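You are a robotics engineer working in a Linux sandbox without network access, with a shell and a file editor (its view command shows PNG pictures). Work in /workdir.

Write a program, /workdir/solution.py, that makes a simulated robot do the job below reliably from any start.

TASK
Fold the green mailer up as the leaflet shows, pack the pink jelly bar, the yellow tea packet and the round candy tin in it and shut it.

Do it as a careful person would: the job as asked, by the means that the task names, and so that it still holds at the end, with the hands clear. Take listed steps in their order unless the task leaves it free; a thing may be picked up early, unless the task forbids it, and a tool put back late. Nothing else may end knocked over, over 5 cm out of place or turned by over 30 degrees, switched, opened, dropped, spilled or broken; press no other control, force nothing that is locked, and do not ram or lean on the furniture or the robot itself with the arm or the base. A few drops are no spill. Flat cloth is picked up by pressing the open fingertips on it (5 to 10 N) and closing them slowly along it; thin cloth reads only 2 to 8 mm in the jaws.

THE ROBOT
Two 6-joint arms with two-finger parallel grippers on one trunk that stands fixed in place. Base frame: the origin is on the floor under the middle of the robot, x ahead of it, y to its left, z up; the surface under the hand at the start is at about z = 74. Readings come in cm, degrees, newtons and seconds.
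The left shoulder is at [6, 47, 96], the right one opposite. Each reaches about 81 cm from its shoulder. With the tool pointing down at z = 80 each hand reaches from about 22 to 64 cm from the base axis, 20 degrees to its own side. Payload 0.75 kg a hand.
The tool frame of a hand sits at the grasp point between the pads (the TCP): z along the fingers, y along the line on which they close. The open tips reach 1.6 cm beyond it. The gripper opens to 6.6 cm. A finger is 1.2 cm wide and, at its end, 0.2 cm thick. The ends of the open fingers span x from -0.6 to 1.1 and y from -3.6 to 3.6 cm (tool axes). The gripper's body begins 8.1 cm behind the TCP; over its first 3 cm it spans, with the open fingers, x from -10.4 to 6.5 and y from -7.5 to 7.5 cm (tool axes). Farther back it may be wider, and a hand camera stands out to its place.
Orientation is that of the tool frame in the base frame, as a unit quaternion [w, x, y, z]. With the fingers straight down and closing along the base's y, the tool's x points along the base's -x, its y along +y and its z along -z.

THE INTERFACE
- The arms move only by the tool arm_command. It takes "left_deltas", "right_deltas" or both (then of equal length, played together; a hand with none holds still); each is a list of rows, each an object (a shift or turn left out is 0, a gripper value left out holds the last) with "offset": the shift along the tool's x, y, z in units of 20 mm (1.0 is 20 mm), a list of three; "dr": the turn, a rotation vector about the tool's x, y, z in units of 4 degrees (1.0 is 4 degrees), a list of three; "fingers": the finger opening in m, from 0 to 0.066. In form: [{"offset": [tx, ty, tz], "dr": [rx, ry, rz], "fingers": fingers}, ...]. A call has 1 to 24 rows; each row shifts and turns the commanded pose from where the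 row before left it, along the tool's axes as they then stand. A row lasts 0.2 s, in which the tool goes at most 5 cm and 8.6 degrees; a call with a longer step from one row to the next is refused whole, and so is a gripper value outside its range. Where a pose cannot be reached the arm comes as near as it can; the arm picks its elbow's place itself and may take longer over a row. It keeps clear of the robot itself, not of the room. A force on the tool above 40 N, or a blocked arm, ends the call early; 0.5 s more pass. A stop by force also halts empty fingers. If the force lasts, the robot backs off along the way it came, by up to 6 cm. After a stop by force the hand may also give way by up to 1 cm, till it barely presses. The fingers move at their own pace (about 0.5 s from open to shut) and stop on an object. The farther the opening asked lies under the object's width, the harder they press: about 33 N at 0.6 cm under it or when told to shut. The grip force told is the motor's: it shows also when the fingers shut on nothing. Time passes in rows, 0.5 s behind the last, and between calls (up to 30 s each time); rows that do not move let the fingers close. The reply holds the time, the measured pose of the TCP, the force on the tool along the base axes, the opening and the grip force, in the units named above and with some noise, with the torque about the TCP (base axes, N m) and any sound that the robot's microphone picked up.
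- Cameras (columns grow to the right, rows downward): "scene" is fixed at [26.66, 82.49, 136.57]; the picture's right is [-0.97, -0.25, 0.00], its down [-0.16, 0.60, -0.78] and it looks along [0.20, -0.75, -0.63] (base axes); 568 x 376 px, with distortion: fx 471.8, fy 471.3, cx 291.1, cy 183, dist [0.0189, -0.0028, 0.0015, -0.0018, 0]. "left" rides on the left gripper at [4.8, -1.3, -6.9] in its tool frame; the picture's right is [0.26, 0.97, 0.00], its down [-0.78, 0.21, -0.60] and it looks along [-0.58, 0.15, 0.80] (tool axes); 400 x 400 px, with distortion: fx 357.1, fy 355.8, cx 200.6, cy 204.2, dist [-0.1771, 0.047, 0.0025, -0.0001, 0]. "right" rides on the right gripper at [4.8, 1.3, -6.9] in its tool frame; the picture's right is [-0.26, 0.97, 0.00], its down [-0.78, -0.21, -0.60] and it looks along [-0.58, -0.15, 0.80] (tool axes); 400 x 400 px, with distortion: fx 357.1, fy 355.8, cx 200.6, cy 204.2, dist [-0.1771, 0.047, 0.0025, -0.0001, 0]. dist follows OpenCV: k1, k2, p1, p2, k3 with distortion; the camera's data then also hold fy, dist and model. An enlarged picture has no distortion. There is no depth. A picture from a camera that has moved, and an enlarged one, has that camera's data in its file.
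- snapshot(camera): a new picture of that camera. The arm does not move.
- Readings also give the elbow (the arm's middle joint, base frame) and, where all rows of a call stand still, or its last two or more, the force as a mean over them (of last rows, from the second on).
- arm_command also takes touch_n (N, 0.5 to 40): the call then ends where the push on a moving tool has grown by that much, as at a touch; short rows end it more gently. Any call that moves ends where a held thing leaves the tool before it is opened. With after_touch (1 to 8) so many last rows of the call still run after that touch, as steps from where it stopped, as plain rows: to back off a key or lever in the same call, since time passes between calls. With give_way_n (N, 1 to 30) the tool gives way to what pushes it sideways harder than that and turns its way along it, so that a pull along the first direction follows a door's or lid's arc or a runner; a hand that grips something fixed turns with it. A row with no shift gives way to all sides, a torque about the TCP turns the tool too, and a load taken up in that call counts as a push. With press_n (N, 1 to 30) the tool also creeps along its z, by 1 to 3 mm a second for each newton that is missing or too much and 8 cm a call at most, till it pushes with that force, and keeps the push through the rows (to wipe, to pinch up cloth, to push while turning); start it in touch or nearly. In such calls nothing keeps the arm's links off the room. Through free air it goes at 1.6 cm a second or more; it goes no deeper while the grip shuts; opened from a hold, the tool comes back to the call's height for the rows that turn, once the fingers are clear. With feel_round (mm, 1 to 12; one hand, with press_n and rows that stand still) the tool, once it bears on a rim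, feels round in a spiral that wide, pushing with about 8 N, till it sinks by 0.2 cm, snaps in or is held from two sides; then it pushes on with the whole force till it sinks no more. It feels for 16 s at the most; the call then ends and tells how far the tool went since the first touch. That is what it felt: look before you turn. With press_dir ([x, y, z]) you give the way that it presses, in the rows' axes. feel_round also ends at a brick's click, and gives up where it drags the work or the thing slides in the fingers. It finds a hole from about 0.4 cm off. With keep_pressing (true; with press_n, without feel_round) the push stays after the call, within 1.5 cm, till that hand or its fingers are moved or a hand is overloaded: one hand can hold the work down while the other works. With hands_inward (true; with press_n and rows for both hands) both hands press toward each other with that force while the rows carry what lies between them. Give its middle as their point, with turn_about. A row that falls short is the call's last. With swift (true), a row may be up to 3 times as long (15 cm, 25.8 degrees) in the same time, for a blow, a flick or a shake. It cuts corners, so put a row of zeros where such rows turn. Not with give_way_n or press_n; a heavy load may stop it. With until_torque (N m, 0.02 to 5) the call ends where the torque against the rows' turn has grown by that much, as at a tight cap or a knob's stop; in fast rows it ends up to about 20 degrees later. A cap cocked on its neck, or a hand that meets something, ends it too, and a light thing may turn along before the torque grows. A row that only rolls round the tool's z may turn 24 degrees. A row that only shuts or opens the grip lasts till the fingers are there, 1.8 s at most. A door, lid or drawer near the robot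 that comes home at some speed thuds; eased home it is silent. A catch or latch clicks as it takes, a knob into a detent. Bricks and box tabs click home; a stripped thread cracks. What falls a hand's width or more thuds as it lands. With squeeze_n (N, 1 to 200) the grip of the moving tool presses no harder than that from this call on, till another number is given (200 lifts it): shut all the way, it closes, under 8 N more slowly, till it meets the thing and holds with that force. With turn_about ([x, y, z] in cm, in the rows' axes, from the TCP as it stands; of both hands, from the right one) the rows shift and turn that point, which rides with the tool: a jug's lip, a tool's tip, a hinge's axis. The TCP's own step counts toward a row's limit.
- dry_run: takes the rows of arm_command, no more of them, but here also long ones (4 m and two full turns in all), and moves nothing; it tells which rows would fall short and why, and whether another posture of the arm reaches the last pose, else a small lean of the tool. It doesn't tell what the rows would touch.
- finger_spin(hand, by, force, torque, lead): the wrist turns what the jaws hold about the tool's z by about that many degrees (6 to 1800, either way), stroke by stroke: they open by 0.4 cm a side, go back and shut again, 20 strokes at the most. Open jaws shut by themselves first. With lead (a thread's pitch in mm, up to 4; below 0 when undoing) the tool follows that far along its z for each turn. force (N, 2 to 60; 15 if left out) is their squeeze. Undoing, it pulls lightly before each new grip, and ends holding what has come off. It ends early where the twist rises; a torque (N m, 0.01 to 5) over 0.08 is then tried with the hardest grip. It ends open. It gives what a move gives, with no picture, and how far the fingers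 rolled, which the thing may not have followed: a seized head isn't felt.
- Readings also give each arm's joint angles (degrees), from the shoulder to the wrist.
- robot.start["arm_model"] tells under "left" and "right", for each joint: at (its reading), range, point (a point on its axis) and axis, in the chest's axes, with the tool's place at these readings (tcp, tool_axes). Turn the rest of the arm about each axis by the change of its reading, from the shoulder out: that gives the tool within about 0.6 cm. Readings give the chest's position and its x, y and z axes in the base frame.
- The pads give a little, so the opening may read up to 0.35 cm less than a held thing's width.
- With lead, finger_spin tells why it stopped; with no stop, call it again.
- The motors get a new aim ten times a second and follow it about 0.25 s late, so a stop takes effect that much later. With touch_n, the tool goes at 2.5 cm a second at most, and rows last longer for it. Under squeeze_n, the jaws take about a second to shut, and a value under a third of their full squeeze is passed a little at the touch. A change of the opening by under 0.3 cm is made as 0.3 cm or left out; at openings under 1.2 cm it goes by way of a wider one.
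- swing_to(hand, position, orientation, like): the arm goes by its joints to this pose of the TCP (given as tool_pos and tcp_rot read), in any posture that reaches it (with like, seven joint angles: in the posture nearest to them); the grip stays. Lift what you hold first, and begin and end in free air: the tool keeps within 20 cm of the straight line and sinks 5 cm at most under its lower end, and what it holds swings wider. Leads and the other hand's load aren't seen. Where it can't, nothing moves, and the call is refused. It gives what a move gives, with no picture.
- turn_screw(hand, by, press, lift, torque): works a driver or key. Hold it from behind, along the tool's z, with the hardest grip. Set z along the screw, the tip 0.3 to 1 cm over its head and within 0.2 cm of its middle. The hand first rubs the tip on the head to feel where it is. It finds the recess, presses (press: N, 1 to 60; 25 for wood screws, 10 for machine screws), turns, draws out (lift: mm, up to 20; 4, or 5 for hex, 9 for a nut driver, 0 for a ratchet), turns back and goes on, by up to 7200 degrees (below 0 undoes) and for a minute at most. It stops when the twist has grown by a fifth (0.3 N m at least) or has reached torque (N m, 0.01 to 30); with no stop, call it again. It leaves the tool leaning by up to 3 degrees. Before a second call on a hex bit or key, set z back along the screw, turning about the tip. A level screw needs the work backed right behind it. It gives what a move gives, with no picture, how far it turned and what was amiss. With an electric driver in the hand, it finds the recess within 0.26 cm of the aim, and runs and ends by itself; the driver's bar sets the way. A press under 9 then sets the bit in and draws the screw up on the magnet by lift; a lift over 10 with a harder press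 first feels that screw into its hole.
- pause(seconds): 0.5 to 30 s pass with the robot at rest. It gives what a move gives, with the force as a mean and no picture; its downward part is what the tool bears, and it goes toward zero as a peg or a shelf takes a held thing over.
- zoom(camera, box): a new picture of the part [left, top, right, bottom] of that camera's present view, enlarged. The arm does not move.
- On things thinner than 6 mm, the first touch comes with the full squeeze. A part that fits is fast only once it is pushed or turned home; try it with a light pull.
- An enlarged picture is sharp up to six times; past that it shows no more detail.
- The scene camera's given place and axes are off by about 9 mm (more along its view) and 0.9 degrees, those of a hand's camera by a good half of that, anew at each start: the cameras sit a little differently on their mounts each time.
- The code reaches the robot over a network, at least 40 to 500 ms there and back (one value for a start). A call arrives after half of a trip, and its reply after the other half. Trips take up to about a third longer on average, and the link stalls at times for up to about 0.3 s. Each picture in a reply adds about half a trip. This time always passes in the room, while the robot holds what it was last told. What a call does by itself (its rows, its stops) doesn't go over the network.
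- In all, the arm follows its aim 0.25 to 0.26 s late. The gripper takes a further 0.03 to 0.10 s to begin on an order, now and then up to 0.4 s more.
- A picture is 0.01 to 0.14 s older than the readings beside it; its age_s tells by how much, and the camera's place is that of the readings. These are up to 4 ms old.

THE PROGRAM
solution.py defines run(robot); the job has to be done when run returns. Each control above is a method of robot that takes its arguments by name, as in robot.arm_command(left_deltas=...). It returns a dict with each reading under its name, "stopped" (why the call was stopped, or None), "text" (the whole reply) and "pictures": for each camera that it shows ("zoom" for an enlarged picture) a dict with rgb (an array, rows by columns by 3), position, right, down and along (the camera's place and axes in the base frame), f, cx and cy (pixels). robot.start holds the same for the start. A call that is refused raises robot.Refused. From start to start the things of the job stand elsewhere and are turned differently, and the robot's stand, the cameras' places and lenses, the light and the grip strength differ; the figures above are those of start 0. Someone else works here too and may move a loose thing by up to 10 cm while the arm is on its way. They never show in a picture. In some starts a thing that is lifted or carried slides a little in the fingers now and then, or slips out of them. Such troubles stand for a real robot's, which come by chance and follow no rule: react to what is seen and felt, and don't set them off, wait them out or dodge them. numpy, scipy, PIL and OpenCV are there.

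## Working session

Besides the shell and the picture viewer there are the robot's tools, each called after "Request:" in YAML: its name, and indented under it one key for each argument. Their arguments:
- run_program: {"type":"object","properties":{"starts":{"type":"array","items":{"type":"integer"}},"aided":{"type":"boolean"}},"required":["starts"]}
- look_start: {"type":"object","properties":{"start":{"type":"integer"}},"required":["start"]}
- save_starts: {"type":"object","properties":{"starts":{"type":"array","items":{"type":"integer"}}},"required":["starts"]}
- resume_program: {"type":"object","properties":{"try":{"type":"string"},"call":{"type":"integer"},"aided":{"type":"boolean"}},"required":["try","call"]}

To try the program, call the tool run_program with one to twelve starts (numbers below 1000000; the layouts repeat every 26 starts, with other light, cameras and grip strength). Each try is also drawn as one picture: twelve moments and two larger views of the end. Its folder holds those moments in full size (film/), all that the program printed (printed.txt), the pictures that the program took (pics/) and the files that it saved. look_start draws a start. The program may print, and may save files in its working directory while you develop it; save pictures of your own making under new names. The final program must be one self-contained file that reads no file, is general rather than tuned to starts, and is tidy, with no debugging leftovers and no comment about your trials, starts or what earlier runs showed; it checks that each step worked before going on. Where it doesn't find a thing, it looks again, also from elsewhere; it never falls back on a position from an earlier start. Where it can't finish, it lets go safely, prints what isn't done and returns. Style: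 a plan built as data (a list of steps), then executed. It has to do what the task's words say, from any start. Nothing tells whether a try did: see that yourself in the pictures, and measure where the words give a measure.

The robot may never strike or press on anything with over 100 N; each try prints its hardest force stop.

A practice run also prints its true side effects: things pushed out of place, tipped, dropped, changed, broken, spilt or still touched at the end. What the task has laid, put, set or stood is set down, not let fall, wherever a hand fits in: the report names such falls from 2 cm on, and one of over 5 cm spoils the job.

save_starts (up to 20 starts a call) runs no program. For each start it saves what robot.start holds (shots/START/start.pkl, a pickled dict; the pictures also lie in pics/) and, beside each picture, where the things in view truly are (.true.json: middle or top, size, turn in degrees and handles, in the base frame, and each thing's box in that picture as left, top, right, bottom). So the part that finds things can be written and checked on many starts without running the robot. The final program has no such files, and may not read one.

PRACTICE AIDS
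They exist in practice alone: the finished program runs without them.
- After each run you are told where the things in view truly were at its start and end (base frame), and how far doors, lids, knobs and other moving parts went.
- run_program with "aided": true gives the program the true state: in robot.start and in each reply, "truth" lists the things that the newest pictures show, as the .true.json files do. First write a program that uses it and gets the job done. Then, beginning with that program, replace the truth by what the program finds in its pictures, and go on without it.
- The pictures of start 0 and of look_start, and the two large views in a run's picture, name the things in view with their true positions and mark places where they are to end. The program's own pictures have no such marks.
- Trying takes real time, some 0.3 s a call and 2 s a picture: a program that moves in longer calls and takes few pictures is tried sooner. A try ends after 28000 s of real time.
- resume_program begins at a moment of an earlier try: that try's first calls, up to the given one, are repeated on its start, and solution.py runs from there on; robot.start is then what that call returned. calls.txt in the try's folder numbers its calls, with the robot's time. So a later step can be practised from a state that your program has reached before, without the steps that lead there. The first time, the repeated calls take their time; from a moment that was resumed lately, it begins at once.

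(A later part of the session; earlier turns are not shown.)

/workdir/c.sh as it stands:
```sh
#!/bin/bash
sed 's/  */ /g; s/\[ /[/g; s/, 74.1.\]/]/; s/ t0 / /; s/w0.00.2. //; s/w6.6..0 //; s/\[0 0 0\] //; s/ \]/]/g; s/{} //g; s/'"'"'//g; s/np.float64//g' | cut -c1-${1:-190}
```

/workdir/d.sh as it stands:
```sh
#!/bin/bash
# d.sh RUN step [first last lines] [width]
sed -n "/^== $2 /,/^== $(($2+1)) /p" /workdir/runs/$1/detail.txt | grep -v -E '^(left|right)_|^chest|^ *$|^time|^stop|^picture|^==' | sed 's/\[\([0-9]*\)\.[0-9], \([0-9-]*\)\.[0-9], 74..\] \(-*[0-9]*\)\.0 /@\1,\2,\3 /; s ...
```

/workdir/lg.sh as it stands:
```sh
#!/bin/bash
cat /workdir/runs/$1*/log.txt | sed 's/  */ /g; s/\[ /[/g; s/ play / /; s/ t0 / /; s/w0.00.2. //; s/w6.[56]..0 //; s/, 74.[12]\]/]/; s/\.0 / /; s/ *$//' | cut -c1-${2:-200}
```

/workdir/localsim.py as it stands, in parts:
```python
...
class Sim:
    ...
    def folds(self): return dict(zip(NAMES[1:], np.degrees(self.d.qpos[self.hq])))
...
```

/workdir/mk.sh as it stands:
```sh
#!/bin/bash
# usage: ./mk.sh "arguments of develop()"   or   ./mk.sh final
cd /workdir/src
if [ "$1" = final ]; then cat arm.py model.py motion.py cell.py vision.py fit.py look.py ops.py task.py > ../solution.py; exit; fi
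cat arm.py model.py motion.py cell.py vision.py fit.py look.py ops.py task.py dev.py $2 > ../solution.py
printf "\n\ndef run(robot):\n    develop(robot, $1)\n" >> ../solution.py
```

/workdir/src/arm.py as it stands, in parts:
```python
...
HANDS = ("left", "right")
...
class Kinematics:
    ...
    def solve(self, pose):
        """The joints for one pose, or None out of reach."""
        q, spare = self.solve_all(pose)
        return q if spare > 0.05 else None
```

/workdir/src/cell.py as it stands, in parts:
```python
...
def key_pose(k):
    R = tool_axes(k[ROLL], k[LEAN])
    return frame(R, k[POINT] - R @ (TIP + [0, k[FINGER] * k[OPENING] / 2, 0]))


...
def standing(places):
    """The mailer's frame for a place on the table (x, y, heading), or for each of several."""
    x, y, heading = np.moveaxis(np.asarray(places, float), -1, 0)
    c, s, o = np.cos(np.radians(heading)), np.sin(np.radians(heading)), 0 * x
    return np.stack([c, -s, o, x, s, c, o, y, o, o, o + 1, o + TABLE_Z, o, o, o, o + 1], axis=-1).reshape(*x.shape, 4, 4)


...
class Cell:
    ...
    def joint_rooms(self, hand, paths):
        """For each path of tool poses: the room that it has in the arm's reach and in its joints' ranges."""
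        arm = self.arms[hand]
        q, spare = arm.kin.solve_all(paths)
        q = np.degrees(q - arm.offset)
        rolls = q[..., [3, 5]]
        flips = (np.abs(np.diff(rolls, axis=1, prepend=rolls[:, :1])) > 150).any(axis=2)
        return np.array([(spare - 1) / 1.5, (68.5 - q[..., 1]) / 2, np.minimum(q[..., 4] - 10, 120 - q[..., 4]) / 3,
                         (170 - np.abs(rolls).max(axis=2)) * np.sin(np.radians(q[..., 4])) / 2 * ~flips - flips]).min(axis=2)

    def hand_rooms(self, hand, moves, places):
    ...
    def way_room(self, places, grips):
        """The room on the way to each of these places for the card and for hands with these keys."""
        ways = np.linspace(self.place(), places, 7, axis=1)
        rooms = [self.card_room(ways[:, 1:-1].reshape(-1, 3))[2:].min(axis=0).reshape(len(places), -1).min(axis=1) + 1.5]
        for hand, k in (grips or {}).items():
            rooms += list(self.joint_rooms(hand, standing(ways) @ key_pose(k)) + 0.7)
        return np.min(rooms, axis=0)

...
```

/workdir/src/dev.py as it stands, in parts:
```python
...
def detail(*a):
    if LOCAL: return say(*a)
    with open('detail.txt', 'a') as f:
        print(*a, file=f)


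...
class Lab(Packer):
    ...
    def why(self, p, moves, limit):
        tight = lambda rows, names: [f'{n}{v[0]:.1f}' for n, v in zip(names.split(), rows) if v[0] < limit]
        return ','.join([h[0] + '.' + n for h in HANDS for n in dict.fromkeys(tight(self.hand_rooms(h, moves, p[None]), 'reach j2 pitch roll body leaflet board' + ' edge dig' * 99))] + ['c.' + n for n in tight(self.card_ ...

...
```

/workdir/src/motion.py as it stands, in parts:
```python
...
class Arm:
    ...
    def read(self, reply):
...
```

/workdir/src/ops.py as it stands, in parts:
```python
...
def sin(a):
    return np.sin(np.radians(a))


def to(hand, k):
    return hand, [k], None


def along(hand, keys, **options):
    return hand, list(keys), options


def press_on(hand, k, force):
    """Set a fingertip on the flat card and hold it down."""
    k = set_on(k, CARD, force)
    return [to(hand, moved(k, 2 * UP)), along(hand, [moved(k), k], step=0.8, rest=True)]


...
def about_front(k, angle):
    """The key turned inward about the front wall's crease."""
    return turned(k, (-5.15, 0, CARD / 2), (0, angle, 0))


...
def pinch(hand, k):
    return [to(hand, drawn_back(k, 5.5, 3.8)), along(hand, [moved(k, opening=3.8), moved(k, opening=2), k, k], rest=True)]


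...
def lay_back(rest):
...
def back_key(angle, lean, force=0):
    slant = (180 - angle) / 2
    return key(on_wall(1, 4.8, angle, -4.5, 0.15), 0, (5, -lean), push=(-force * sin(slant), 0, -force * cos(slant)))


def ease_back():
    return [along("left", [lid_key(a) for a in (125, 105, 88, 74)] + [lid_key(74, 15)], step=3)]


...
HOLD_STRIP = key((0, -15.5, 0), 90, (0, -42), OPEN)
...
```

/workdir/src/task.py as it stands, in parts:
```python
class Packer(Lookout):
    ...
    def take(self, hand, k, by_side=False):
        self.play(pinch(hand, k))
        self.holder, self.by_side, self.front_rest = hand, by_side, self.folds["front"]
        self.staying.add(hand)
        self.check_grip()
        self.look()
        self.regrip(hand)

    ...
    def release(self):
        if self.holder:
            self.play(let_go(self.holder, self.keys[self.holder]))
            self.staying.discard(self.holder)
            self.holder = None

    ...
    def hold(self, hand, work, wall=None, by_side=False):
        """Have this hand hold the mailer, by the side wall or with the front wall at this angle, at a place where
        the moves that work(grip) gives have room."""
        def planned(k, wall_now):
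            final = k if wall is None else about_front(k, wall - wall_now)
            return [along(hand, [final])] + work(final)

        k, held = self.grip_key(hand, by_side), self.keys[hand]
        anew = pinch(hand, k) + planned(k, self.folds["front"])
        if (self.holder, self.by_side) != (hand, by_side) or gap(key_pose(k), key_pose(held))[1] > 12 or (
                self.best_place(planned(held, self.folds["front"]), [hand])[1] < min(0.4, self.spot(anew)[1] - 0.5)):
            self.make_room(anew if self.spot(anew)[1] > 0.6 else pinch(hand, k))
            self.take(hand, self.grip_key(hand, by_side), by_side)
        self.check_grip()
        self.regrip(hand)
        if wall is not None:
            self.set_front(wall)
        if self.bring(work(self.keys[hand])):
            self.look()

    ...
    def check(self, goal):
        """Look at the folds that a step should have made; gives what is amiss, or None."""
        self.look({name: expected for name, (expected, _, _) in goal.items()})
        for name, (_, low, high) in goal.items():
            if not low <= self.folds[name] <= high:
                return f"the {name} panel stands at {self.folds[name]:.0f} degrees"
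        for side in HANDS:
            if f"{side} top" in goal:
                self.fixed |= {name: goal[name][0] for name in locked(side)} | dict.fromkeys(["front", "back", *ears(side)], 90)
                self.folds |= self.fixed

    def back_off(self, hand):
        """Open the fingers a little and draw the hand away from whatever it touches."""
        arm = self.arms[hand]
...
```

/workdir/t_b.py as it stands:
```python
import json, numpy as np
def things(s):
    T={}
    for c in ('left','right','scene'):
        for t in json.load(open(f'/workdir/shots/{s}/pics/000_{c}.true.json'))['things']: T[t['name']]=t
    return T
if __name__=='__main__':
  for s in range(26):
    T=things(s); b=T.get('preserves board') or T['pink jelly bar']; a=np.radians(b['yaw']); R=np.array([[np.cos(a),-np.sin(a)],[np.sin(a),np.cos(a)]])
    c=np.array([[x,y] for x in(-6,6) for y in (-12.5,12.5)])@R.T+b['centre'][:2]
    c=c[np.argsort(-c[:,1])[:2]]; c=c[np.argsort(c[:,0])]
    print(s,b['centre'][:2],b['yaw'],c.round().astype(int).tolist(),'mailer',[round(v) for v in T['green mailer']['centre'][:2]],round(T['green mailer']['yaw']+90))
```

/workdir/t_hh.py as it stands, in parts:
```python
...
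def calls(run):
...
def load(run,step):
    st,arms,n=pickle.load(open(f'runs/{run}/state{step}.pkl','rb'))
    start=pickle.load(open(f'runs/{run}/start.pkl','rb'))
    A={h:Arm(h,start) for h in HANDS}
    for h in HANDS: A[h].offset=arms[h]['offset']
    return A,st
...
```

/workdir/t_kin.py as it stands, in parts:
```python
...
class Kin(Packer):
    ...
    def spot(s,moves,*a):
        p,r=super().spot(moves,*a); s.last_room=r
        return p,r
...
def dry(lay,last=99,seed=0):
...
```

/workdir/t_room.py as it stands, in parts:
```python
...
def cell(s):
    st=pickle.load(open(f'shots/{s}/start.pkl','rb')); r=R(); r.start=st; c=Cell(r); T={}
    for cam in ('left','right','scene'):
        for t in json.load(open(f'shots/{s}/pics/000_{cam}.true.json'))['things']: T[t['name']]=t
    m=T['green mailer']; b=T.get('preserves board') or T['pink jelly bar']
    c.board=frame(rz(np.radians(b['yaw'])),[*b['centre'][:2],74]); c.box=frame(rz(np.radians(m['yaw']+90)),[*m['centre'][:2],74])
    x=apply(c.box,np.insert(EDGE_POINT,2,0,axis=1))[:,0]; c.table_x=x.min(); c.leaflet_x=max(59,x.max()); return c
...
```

```bash
cd /workdir; ./mk.sh ""; (export OMP_NUM_THREADS=1; (python t_kin.py 0 2 3 12 13 17 > kin_a.txt 2>&1 &); (python t_kin.py 22 23 24 25 5 9 > kin_b.txt 2>&1 &)); for s in 1 4 6 9 21; do grep -E '^(1[2-9]|20) ' runs/062_start$s/log.txt | sed 's/.* t=\([0-9]*\).*/\1/' | tr '\n' ' '; tail -1 runs/062_start$s/log.txt | cut -c1-150; grep -h INSIDE runs/062_start$s/detail.txt | sed 's/array//g; s/  */ /g' | cut -c1-90; done; cut -c1-75 runs/062_start4/log.txt | sed -n '3,$p' | awk '{print $1,$(NF-5),$(NF-4),$(NF-3)}' | tr '\n' ';' | cut -c1-600
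```

```text
1015 1050 1084 1143 1161 1179 1219 1237 1285 end [37.9, 3.4, 74.1] -60.0 t0 bw=91 fw=89 l=91 riw=99 rlw=92 row=90 rwt=80 tf=88
463 INSIDE jelly bar True [(([1.47, 2.48, 1.2 ]), 0, 0)]
481 INSIDE tea packet True [(([ 0.8 , -2.87, 1.2 ]), 0, 0)]
499 INSIDE candy tin True [(([ 0.93, -0.07, 3. ]), 50, 0)]
912 958 996 1056 1080 1098 1135 1154 1203 end [36.9, 1.8, 74.1] -61.0 t0 bw=92 fw=89 l=92 rbe=90 rfe=89 riw=99 rlw=92 row=90 rwt=80 tf=88
402 INSIDE jelly bar True [(([1.3 , 2.85, 1.2 ]), -180, 0)]
422 INSIDE tea packet True [(([ 1.11, -2.54, 1.2 ]), -180, 0)]
441 INSIDE candy tin True [(([ 1.17, -0.04, 3. ]), 73, 0)]
1028 1074 1110 1168 1188 1206 1244 1262 1310 end [37.9, 3.7, 74.1] -62.0 t0 bw=90 fw=89 l=91 rbe=90 rfe=89 riw=99 rlw=92 row=90 rwt=80 tf=88
469 INSIDE jelly bar True [(([1.22, 2.52, 1.2 ]), 0, 0)]
489 INSIDE tea packet True [(([ 0.66, -2.6 , 1.2 ]), -179, 0)]
508 INSIDE candy tin True [(([1.41, 0.08, 3. ]), 63, 0)]
982 1042 1085 1145 1169 1188 1227 1246 1294 end [37.7, 6.5, 74.1] -62.0 t0 bw=90 fw=89 lwt=80 rbe=90 rfe=90 riw=101 rlw=92 row=90 rwt=78 tf=88
430 INSIDE jelly bar True [(([1.45, 2.54, 1.2 ]), -180, 0)]
459 INSIDE tea packet True [(([ 1.05, -2.54, 1.2 ]), -180, 0)]
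477 INSIDE candy tin True [(([ 0.94, -0.19, 3. ]), -32, 0)]
915 957 990 1029 1050 1067 1102 1118 1162 end [37.3, 3.0, 74.1] -61.0 t0 bw=91 fw=89 l=91 rbe=90 rfe=90 riw=100 rlw=91 row=90 rwt=79 tf=88
453 INSIDE jelly bar True [(([1.27, 2.83, 1.2 ]), -179, 0)]
475 INSIDE tea packet True [(([ 1.06, -2.74, 1.2 ]), -180, 0)]
494 INSIDE candy tin True [(([ 0.99, -0.35, 3. ]), 54, 0)]
0 x1 t=102 cpu=11;! panel stands at;1 t=196 cpu=20 [38;2 t=229 cpu=24 [39;3 t=284 cpu=28 [40;! panel stands at;4 cpu=52 [ 37;5 cpu=58 [41 16;6 cpu=63 [40 14;7 t=657 cpu=65 [40;8 cpu=69 [35 10;9 cpu=70 [ 35;10 t=793 cpu=79 [44;11 cpu=82 [49 3;12 x1 t=912 cpu=84;13 x1 t=958 cpu=86;14 x1 t=996 cpu=87;15 t=1056 cpu=91 [44;16 t=1080 cpu=93 [44;17 t=1098 cpu=94 [44;18 t=1135 cpu=96 [44;19 t=1154 cpu=97 [44;20 cpu=101 [37 2;end fw=89 l=92 rbe=90;
```

```bash
cd /workdir; grep -h "^--- " runs/06[12]*/text.txt | grep -v "None $" | grep -v "force on the tool passed" | sed 's/^--- [0-9]* //; s/row [0-9]*/row/; s/{.*}//' | cut -c1-200 | sort | uniq -c; ./d.sh 062_start9 13 | sed 's/array//g; s/ [a-z]*=[0-9-]*//g' | cut -c1-130; grep -h -i "moved\|someone\|slip" runs/06[12]*/printed.txt runs/06[12]*/calls.txt | head -5
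```

```text
      1 arm_command  stopped in row (left hand): the held thing left the tool; the commanded pose is now the measured one 
      8 arm_command  stopped in row (right hand): the held thing left the tool; the commanded pose is now the measured one 
432 to r [-5.05 -4.8 7.35] w3.78/0 [3 0 2] @42,3,-47 
433 go r [-5.27 -1.58 2.63] w0.18/26 [-21 1 1] @41,2,-48 
435 LOOK l m0 [42.5 2.8 42.2] miss [-0.15 -0.08] -0.1 true 
drag [42.5 2.79 42.17] -> [44. 3. 34.]
436 dragged r [-4.95 -1.65 2.53] w0.18/26 [13 0 -1] @43,3,-55 
437 go r [-4.79 -4.71 6.91] w3.39/0 [8 1 -7] @43,3,-55 
441 LOOK rl m0 [44.2 3.3 34.9] miss [-0. 0.13] -0.3 true 
443 ITEM candy tin (([48.5, -17.5, 74.9]), 0) [([47.5, -17.7, 75.8], 88.0)]
443 ITEM tea packet (([32.77, -16.8 , 74.9]), 88) [([31.5, -17.0, 75.8], 88.0)]
445 ITEM tea packet (([32.63, -16.73, 74.9]), 87) [([31.5, -17.0, 75.8], 88.0)]
451 LOOK l m0 [44.1 3. 34.7] miss [-0.2 -0.11] -0.5 true 
453 to r [0.65 -2.23 8.69] w4.35/6 [1 1 1] @43,3,-55 
454 go r [1.01 -2.42 0.59] w4.35/6 [8 2 0] @43,3,-55 
455 go r [1. -2.41 0.44] w5.04/0 [-16 -5 3] @43,2,-54 
456 go r [0.99 -2.5 8.82] w5.04/0 [-3 -1 -7] @43,2,-54 
459 INSIDE tea packet True [(([1.05, -2.54, 1.2]), -180, 0)]
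```

```bash
cd /workdir; cat > t_mv.py <<'E'
import re,glob,sys,pickle,numpy as np
for d in sorted(sum((glob.glob(f'runs/{r}*') for r in sys.argv[1:]),[])):
    t=open(d+'/detail.txt').read(); out=[]; last={}; step=0; prev=None
    try: last={x['name'].split(' ',1)[1]:x['centre'] for x in pickle.load(open(d+'/start.pkl','rb')).get('truth',[])}
    except Exception as e: pass
    for l in t.split('\n'):
        if l.startswith('=='): step=l.split()[1]
        m=re.search(r'ITEM (\w+ \w+).*\[\(\[(.*?)\]',l)
        if m:
            p=np.array(eval('['+m.group(2)+']'))
            if m.group(1) in last and np.linalg.norm(p-last[m.group(1)])>0.6: out.append(f'{step}:{m.group(1)} {last[m.group(1)]}->{p}')
            last[m.group(1)]=p
        m=re.search(r'\] \[(\d+\.\d), (-?\d+\.\d), 7',l)
        if m:
            p=np.array([float(m.group(1)),float(m.group(2))])
            if prev is not None and np.linalg.norm(p-prev)>2.5 and 'dragged' not in l: out.append(f'{step}:box {l.split()[0]} {l.split()[2]} {(p-prev).round(1)}')
            prev=p
    print(d[5:].replace('_start','/'),out)
E
python t_mv.py 061 062 | cut -c1-330; cat kin_a.txt kin_b.txt | cut -c1-150
```

```text
061/0 []
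061/1 []
061/14 []
061/17 ['4:box 210 to [-7.2  6.1]', '4:box 239 to [-7.2  4.1]', '4:box 268 to [-7.3  4.1]']
061/21 []
061/22 []
061/3 []
061/4 []
061/6 ['20:box 434 go [-2.4 -1.3]', '20:box 435 go [-2.3 -1.1]', '20:box 470 go [-2.2 -1.2]', '20:box 484 to [0.4 3.1]', '20:box 507 go [-2.3 -1.3]', '20:box 520 to [0.2 2.6]']
061/7 []
062/0 []
062/1 []
062/10 ['5:box 241 go [-2.1  1.9]', '5:box 243 to [-3.4  2.7]']
062/21 ['13:tea packet [ 48.8 -25.6  75.8]->[ 45.8 -25.8  75.8]']
062/3 []
062/4 []
062/6 []
062/9 []
0 sim866 cpu18 gap1.3@8 s2 d9 t9 !10:left limit [ -61.   26.  126.  180.   16. -1@[hold, make_room]
22 sim968 cpu21 gap1.6@8 s2s2s2 d11 t11 !1:right does not reach@[slide, lift] 1:-5.3(r.reach-0.8,r.j2-5.3) 4:-0.6(l.roll-0.6,l.leaflet-0.6) !10:left l
```

```bash
cd /workdir; ./d.sh 061_start6 20 0 0 | head -0; ./d.sh 061_start6 20 1 200 200 | sed 's/ \(r[obfiw]*\|l[obfiw][a-z]*\|[bf]w\|[rl]wt\)=[0-9-]*//g' | grep -v "^spot\|^drag" | cut -c1-120 | head -34;  ./d.sh 062_start4 20 1 200 200 | sed 's/ \(r[obfiw]*\|l[obfiw][a-z]*\|[bf]w\|[rl]wt\)=[0-9-]*//g' | grep -v "^spot\|^drag" | cut -c1-120 | tail -13
```

```text
423 dragged r [-0.87 -7.6 4.05] w0.84/33 [1 0 1] @36,3,-59 l=-14 rbe=90 rfe=90 rlw=92 
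426 LOOK () moved [-0.33 0.33] 1.0 @36,3,-59 l=-14 rbe=90 rfe=90 rlw=92
427 to l [8.61 0.67 13.79] w5.54/0 [-1 1 0] @36,3,-59 llw=70 l=-14 rbe=90 rfe=90 rlw=92 tf=54 
428 go l [3.65 0.33 12.91] w4.89/0 [7 -16 0] @36,3,-59 llw=70 l=14 rbe=90 rfe=90 rlw=92 tf=79 
429 go l [2.59 0.25 12.76] w3.15/3 [3 -15 2] @36,3,-59 llw=70 l=19 rbe=90 rfe=90 rlw=92 tf=121 
430 go r [-3.9 -8.18 8.17] w3.36/0 [12 5 -8] @36,3,-59 llw=71 l=19 rbe=90 rfe=89 rlw=92 tf=121 
432 park right
433 go l [1.28 0.02 11.88] w3.23/6 [7 12 12] @36,2,-59 llw=71 l=26 rlw=92 tf=135 
434 go l [-0.32 0.16 9.75] w3.23/5 [8 13 11] @33,1,-61 t2 llw=69 l=27 rlw=92 tf=140 
435 go l [-1.1 0.39 8.34] w4.85/0 [-1 -14 -4] @31,0,-63 llw=69 l=8 rlw=92 tf=83 
436 go l [-1.09 0.08 7.79] w5.59/2 [4 0 35] @31,0,-63 llw=69 l=-4 rlw=92 tf=105 
437 go l [-1.61 0.59 9.54] w5.42/1 [2 1 -9] @30,0,-62 llw=69 l=-2 rlw=92 tf=77 
442 LOOK (lid,) moved [-5.58 2.44] -10.8 @30,2,-70 llw=69 l=3 rfe=90 rlw=92 tf=62
TROUBLE Trouble(the lid panel stands at 3 degrees)
447 LOOK (lid,) moved [0. 0.] 0.0 @30,2,-70 llw=69 l=3 rfe=90 rlw=92 tf=62
448 to r [-5.19 -4.79 7.59] w3.76/0 [-4 -2 1] @30,2,-70 l=3 rbe=89 rfe=90 rlw=92 tf=62 
449 go r [-5.11 -1.4 2.85] w0.19/33 [-6 -2 1] @30,2,-69 rbe=89 rfe=89 rlw=122 
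451 LOOK () moved [-0.05 0.39] 1.4 @30,2,-69 rbe=89 rfe=89 rlw=122
452 dragged r [-5.11 -1.68 2.81] w0.19/33 [-5 -1 2] @34,3,-57 rbe=89 rfe=90 rlw=123 
453 go r [-5.05 -4.79 7.27] w3.38/0 [13 3 -8] @34,3,-56 l=2 rbe=89 rfe=90 rlw=92 tf=63 
458 LOOK (front,) moved [0.1 0.04] -0.0 @34,3,-56 llw=69 l=2 rfe=90 rlw=92 tf=63
459 to r [-4.2 -7.95 8.25] w3.78/0 [-2 0 1] @34,3,-56 l=2 rbe=89 rfe=90 rlw=92 tf=63 
460 go r [-0.77 -7.99 3.87] w0.84/27 [-1 0 -1] @35,3,-56 l=2 rbe=90 rfe=90 rlw=92 tf=63 
462 LOOK () moved [0.12 -0.08] 0.2 @35,3,-56 l=2 rbe=90 rfe=90 rlw=92 tf=63
463 to l [6.27 0.61 13.99] w5.50/0 [0 1 1] @34,3,-56 llw=69 l=2 rbe=90 rfe=90 rlw=92 tf=63 
464 go l [3.65 0.56 12.49] w4.66/0 [2 -6 5] @34,3,-56 llw=69 l=14 rbe=90 rfe=90 rlw=92 tf=90 
465 go l [2.46 0.49 12.44] w3.34/1 [0 -11 0] @34,3,-56 llw=69 l=20 rbe=90 rfe=90 rlw=92 tf=122 
466 go r [-4.23 -7.82 8.03] w3.44/0 [11 5 -8] @34,2,-56 llw=69 l=17 rbe=90 rfe=90 rlw=92 tf=126 
468 park right
469 go l [0.66 0.14 11.29] w3.36/4 [4 13 8] @33,2,-57 llw=67 l=26 rlw=92 tf=140 
470 go l [-0.44 0.3 9.4] w3.38/5 [7 11 7] @31,1,-56 llw=65 l=26 rlw=92 tf=138 
471 go l [-0.93 0.49 8.17] w5.06/1 [-2 -17 1] @30,0,-58 llw=64 l=10 rlw=92 tf=83 
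472 go l [-1.34 0.03 7.75] w5.56/1 [1 1 32] @29,-0,-56 llw=64 l=-4 rlw=92 tf=106 
473 go l [-1.72 0.53 9.72] w5.50/0 [1 1 -9] @28,-0,-56 llw=64 l=-2 rlw=92 tf=73 
518 to l [8.31 0.41 14.11] w5.58/0 [2 -1 -1] @37,1,-60 llw=93 l=-13 rbe=90 rfe=90 rlw=92 tf=54 
519 go l [3.59 0.46 12.84] w4.84/0 [8 -19 -1] @37,1,-60 llw=93 l=16 rbe=90 rfe=90 rlw=92 tf=80 
520 go l [2.35 0.42 12.69] w3.29/1 [1 -12 0] @37,1,-60 llw=93 l=21 rbe=90 rfe=90 rlw=92 tf=120 
521 go r [-3.84 -7.7 8.12] w3.44/0 [11 6 -8] @37,1,-60 llw=93 l=21 rbe=90 rfe=89 rlw=92 tf=119 
523 park right
524 go l [-0.07 0.35 10.76] w3.32/2 [-1 -1 6] @37,1,-60 llw=93 l=46 rlw=92 tf=124 
525 go l [-1.15 0.43 9.06] w3.35/3 [2 15 6] @37,1,-61 llw=93 l=63 rfe=89 rlw=92 tf=122 
526 go l [-1.12 0.58 8.31] w5.02/0 [0 -13 -4] @37,1,-61 llw=93 l=70 rfe=90 rlw=92 tf=103 
527 go l [-1.97 0.77 5.94] w5.55/0 [0 -6 18] @36,1,-61 llw=93 l=92 rfe=89 rlw=92 tf=88 
528 go l [-1.68 0.83 9.49] w5.61/0 [0 0 -9] @36,1,-61 llw=93 l=92 rfe=89 rlw=92 tf=88 
533 LOOK lr m0 [36.7 1.8 28.5] l=94 fl=124 miss [-0.11 -0.08] -0.4 true
535 park left
536 park rightsed: -e expression #1, char 4: invalid usage of line address 0
```

```bash
cd /workdir; sleep 150; cat kin_a.txt kin_b.txt | cut -c1-250; sed -n 60,100p t_kin.py | cut -c1-240
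```

```text
0 sim866 cpu18 gap1.3@8 s2 d9 t9 !10:left limit [ -61.   26.  126.  180.   16. -1@[hold, make_room]
2 sim879 cpu21 gap1.3@11 s2 d10 t10 !10:left limit [ -59.   28.  122.  183.   12. -1@[hold, make_room]
3 sim876 cpu20 gap1.3@11 s2 d11 t8 
12 sim1047 cpu26 gap1.4@11 s2s2 d14 t16 4:-1.8(l.roll-1.6,l.leaflet-1.8,c.board-0.2) !9:left limit [ -57.   25.  126. -175.   15.  1@[work, hold] !10:left limit [ -57.   29.  119.  177.   10. -1@[hold, make_room]
13 sim926 cpu22 gap1.2@11 s2 d15 t10 4:-0.8(l.roll-0.8,l.leaflet-0.8) 10:-0.2(r.reach-0.2,c.body-0.1,c.board-0.2)
17 sim913 cpu20 gap1.4@11 s2 d13 t10 10:-0.2(r.reach-0.2) 14:-0.2(r.reach-0.2)
22 sim968 cpu21 gap1.6@8 s2s2s2 d11 t11 !1:right does not reach@[slide, lift] 1:-5.3(r.reach-0.8,r.j2-5.3) 4:-0.6(l.roll-0.6,l.leaflet-0.6) !10:left limit [ -58.   32.  114. -177.    8. -1@[hold, make_room]
23 sim888 cpu21 gap1.3@11 s2 d14 t8 4:-1.9(l.roll-1.9,l.leaflet-1.7,c.board-1.5)
24 sim906 cpu21 gap1.5@11 s2 d13 t10 
25 sim877 cpu19 gap1.3@8 s2 d10 t9 !10:left limit [ -60.   29.  120.  181.   12. -1@[hold, make_room]
5 sim894 cpu20 gap1.3@11 s2 d12 t10 4:-0.6(l.roll-0.6)
9 sim906 cpu20 gap1.2@8 s2 d10 t10 4:-0.8(l.roll-0.6,l.leaflet-0.8) !10:left limit [ -60.   28.  122. -175.   13.  1@[hold, make_room]
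    def play(s,moves):
        r=s.room(moves) if moves else 9
        if r<-0.1 and (s.low is None or r<s.low[1]): s.low=(s.number,round(r,1),s.why(s.place(),moves,0))
        super().play(moves)
    def take(s,h,k,*a):
        super().take(h,k,*a); s.notes.append('t'); s.box=standing(s.place()+s.rng.normal(0,1,3)*[.2,.2,.7])
def dry(lay,last=99,seed=0):
    c=Kin(lay,np.random.default_rng(seed)); out=[]; t0=time.process_time()
    for c.number,(words,step,args,goal) in enumerate(PLAN[:last+1]):
        c.low=None
        for c.attempt in range(3):
            try:
                getattr(c,step.__name__)(*args); goal and c.check(goal); break
            except Trouble as e:
                out.append(f'!{c.number}:{str(e)[:44]}@{[f.name for f in traceback.extract_tb(e.__traceback__)][1:4][-2:]}'.replace("'",'').replace('the ',''))
                c.let_all_go()
        else: out.append('FAILED'); break
        if c.low: out.append(f'{c.number}:{c.low[1]}({c.low[2]})')
    print(lay,f'sim{c.sim:.0f} cpu{time.process_time()-t0:.0f} gap{c.near[0]:.1f}@{c.near[1]}',''.join(n for n in c.notes if n[0]=='s'),f"d{sum(n[-1]=='d' for n in c.notes)} t{c.notes.count('t')}",' '.join(dict.fromkeys(out)),flush=True)
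    return c
if __name__=='__main__':
    last=int(os.environ.get('LAST',99))
    for lay in map(int,sys.argv[1:] or range(26)): dry(lay%26,last,lay)
```

```bash
cd /workdir; ./d.sh 062_start6 6 1 9 130; ./d.sh 062_start0 6 1 8 130; python - <<'E'
from t_hh import *
C=calls('062_start6')
for n in (251,252,253): print(C[n]['head'][:100], C[n].get('left_joint angles'))
print(re.search(r'--- 253.*?\n--- ',open('runs/062_start6/text.txt').read(),re.S).group(0)[-420:])
print(pickle.load(open('runs/062_start6/start.pkl','rb'))['arm_model']['left']['range'])
import glob
for run in sorted(glob.glob('runs/06[12]*')):
    C=calls(run[5:]); print(run[5:],[(n,h[0],c[h+'_joint angles'][4:]) for n,c in C.items() for h in HANDS if h+'_deltas' in c['head'] and c.get(h+'_joint angles',[99]*7)[5]<10][:5])
E
```

```text
drag [42.85 8.48 9.76] -> [40. 9. 0.]
246 dragged r [-5.26 -4.37 2.7] w0.19/33 [-1 -2 0] @40,9,-90 bw=82 fw=86 lbe=91 lfe=89 rbe=-18 rlw=1 
247 go r [-5.56 -7.39 7.] w3.38/0 [9 13 -8] @40,9,-89 bw=82 fw=69 lfe=89 rbe=-18 rlw=1 
251 LOOK rl m0 [40.6 9.4 1.4] f=70 b=82 lfe=93 lbe=93 lw=10 rbe=-19 miss [-0.08 -0.18] 0.0 true lfe=89
252 to l [-7.48 4.62 7.09] w3.80/0 [-4 1 2] @40,9,-89 bw=82 fw=69 lbe=91 lfe=89 llw=12 lwt=1 
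253 STOP a hand fell short l [-6.05 1.81 3.5] w3.80/0 [-6 8 5] @40,9,-89 bw=82 fw=69 lbe=91 lfe=89 llw=12 lwt=1 
.5, 3.9, 1.1]
left joints allow a turn about the tools z of: [0.0, -350.0]
TROUBLE Stopped(a hand fell short)
drag [39.91 16.49 -9.84] -> [37. 15. 0.]
237 dragged r [-5.28 -4.35 2.73] w0.17/32 [-3 -5 1] @37,15,-90 bw=86 fw=86 lbe=91 lfe=90 rbe=-29 
238 go r [-5.7 -7.42 7.05] w3.39/0 [8 15 -7] @37,15,-89 bw=86 fw=71 lfe=90 rbe=-29 tf=-1 
242 LOOK rl m0 [37.3 15.4 0.8] f=72 b=86 lfe=93 lbe=93 lw=9 rbe=-33 miss [0.05 -0.07] 0.0 true lfe=90
242 REACH left [29.35 20.69 82.4] Trouble(the left hand does not reach)
TROUBLE Trouble(the left hand does not reach)
247 LOOK lr m0 [37.3 15.3 0.8] f=72 b=86 lfe=93 lbe=93 lw=10 rbe=-32 miss [0.05 -0.11] 0.0 true 
248 to l [-7.95 1.71 7.71] w3.81/0 [-1 1 1] @37,15,-89 bw=86 fw=71 lbe=91 lfe=90 llw=11 tf=-1 
251 zoom {'camera': 'scene', 'box': [163, 127, 447, 315]} None  None
252 arm_command {'left_deltas': 22} None  [46.0, 14.9, 0.0, 133.2, 122.5, 12.1, -166.3]
253 arm_command {'left_deltas': 12} None  [47.1, 24.8, 0.0, 126.2, 132.5, 13.7, -175.2]
right_force: [4.5, 3.9, 1.1]
right_wrist_torque: [-0.08, 0.16, 0.01]
right_gripper_width: 6.57
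right_gripper_force: 0.1
right_joint angles: [44.6, 15.8, 0.0, 74.4, 6.5, 79.6, -54.0]
right_elbow: [15.91, -37.22, 123.19]
left joints allow a turn about the tool's z of: [0.0, -350.0]
chest position: [0.0, -0.0, 96.0]
chest axes: [[1.0, 0.0, 0.0], [0.0, 1.0, 0.0], [0.0, 0.0, 1.0]]
stops so far: 1, the hardest at 40 N
--- 
[[-175.0, 175.0], [-104.0, 70.0], [0.0, 0.0], [2.0, 178.0], [-175.0, 175.0], [-105.0, 126.0], [-175.0, 175.0]]
061_start0 []
061_start1 []
061_start14 []
061_start17 []
061_start21 []
061_start22 []
061_start3 []
061_start4 []
061_start6 [(180, 'r', [70.2, 9.2, -116.4])]
061_start7 [(126, 'r', [5.3, 7.8, -42.6]), (127, 'r', [3.5, 7.6, -40.9])]
062_start0 []
062_start1 []
062_start10 []
062_start21 []
062_start3 []
062_start4 []
062_start6 []
062_start9 []
```

```bash
cd /workdir; python - <<'E'
s=open('src/cell.py').read()
s=s.replace('''        flips = (np.abs(np.diff(rolls, axis=1, prepend=rolls[:, :1])) > 150).any(axis=2)
        return np.array([(spare - 1) / 1.5, (68.5 - q[..., 1]) / 2, np.minimum(q[..., 4] - 10, 120 - q[..., 4]) / 3,
                         (170 - np.abs(rolls).max(axis=2)) * np.sin(np.radians(q[..., 4])) / 2 * ~flips - flips]).min(axis=2)''','''        flips = (np.abs(np.diff(rolls, axis=1, prepend=rolls[:, :1])) > 150).any(axis=2)
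        turn = np.where(flips, -12, 170 - np.abs(rolls).max(axis=2))
        return np.array([(spare - 1) / 1.5, (68.5 - q[..., 1]) / 2, np.minimum(q[..., 4] - 10, 120 - q[..., 4]) / 3,
                         np.where(turn > 0, turn * np.sin(np.radians(q[..., 4])) / 2, turn / 3)]).min(axis=2)''')
s=s.replace('''            rooms += list(self.joint_rooms(hand, standing(ways) @ key_pose(k)) + 0.7)''','''            joints = self.joint_rooms(hand, standing(ways) @ key_pose(k))
            rooms += list(joints + np.minimum(0.7 + 2 * joints, 0.7))''')
open('src/cell.py','w').write(s)
s=open('src/task.py').read()
s=s.replace('''        anew = pinch(hand, k) + planned(k, self.folds["front"])
''','''        rest = self.front_rest if self.holder else self.folds["front"]
        fresh = k if by_side else about_front(k, rest - self.folds["front"])
        anew = pinch(hand, fresh) + planned(fresh, rest)
''').replace("else pinch(hand, k))\n            self.take(hand, self.grip_key","else pinch(hand, fresh))\n            self.take(hand, self.grip_key")
s=s.replace('''                self.folds |= self.fixed

''','''                self.folds |= self.fixed
                self.front_rest = 90

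''')
open('src/task.py','w').write(s)
E
./mk.sh ""; cat > t_x.py <<'E'
from t_kin import *
for lay in (23,12):
    c=dry(lay,3,lay); c.release()
    def pressing(lean): return [to("right", back_key(112, lean)), along("right", [back_key(160, lean)])]
    moves=press_on("right", HOLD_STRIP, 16)+lay_back(40)+pressing(40)+ease_back()
    p,r=c.spot(moves); print(p,r,c.why(p,moves,0.3),c.leaflet_x,c.table_x,c.board[:2,3])
    for m in lay_back(40):
        for k in m[1]: print(k[:6].round(),np.degrees(c.arms['left'].kin.solve(standing(p)@key_pose(k))).round())
E
OMP_NUM_THREADS=1 python t_x.py
```

```text
23 sim260 cpu4 gap2.0@1 s2 d0 t1 
[ 32.   10.5 -16. ] -1.5 l.roll-1.3,l.leaflet-0.7,r.body0.1,r.board-0.1,c.board-1.5 59.06115441789352 20.24655141911603 [ 36.1 -12.8]
[17. 15.  6. -9. -8. 62.] [-11.  47.  84. -70.  71.  54.]
[17.  4.  6. -9. -8. 62.] [-24.  47.  83. -77.  61.  50.]
[ 14.   4.   9. -29.  -4.  67.] [-23.  42.  90. -78.  68.  70.]
[ 12.   4.  11. -45.   0.  67.] [-23.  37.  96. -77.  70.  84.]
[  8.   4.  13. -61.   0.  67.] [-23.  31. 106. -78.  69. 104.]
[  5.   4.  13. -76.   0.  67.] [-23.  27. 115. -81.  68. 125.]
[  2.   4.  13. -92.   0.  67.] [-23.  25. 123. -83.  67. 148.]
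[ -1.   5.  10. -92.   0.  67.] [-22.  26. 129. -85.  67. 155.]
[ -3.   5.   9. -92.   0.  67.] [-22.  28. 133. -88.  66. 161.]
[ -3.   5.   7. -92.   0.  67.] [-22.  32. 133. -90.  66. 165.]
[ -3.   5.   5. -92.   0.  67.] [-22.  35. 133. -91.  66. 169.]
12 sim307 cpu5 gap2.0@1 s2s2 d1 t2 
[ 33.   16.5 -14. ] -1.4879133792535792 l.roll-1.5,l.leaflet-1.1,c.board-1.2 59 20.810390771653914 [ 37.5 -12.6]
[17. 15.  6. -9. -8. 62.] [ -3.  46.  86. -67.  75.  57.]
[17.  4.  6. -9. -8. 62.] [-16.  45.  89. -75.  65.  55.]
[ 14.   4.   9. -29.  -4.  67.] [-15.  40.  95. -76.  72.  74.]
[ 12.   4.  11. -45.   0.  67.] [-14.  34. 101. -74.  74.  88.]
[  8.   4.  13. -61.   0.  67.] [-14.  29. 110. -75.  73. 108.]
[  5.   4.  13. -76.   0.  67.] [-14.  25. 119. -76.  72. 129.]
[  2.   4.  13. -92.   0.  67.] [-13.  23. 127. -77.  71. 151.]
[ -1.   5.  10. -92.   0.  67.] [-11.  25. 132. -78.  70. 158.]
[ -3.   5.   9. -92.   0.  67.] [-11.  27. 136. -80.  69. 164.]
[ -3.   5.   7. -92.   0.  67.] [-11.  31. 137. -81.  68. 168.]
[ -3.   5.   5. -92.   0.  67.] [-11.  34. 136. -82.  68. 171.]
```

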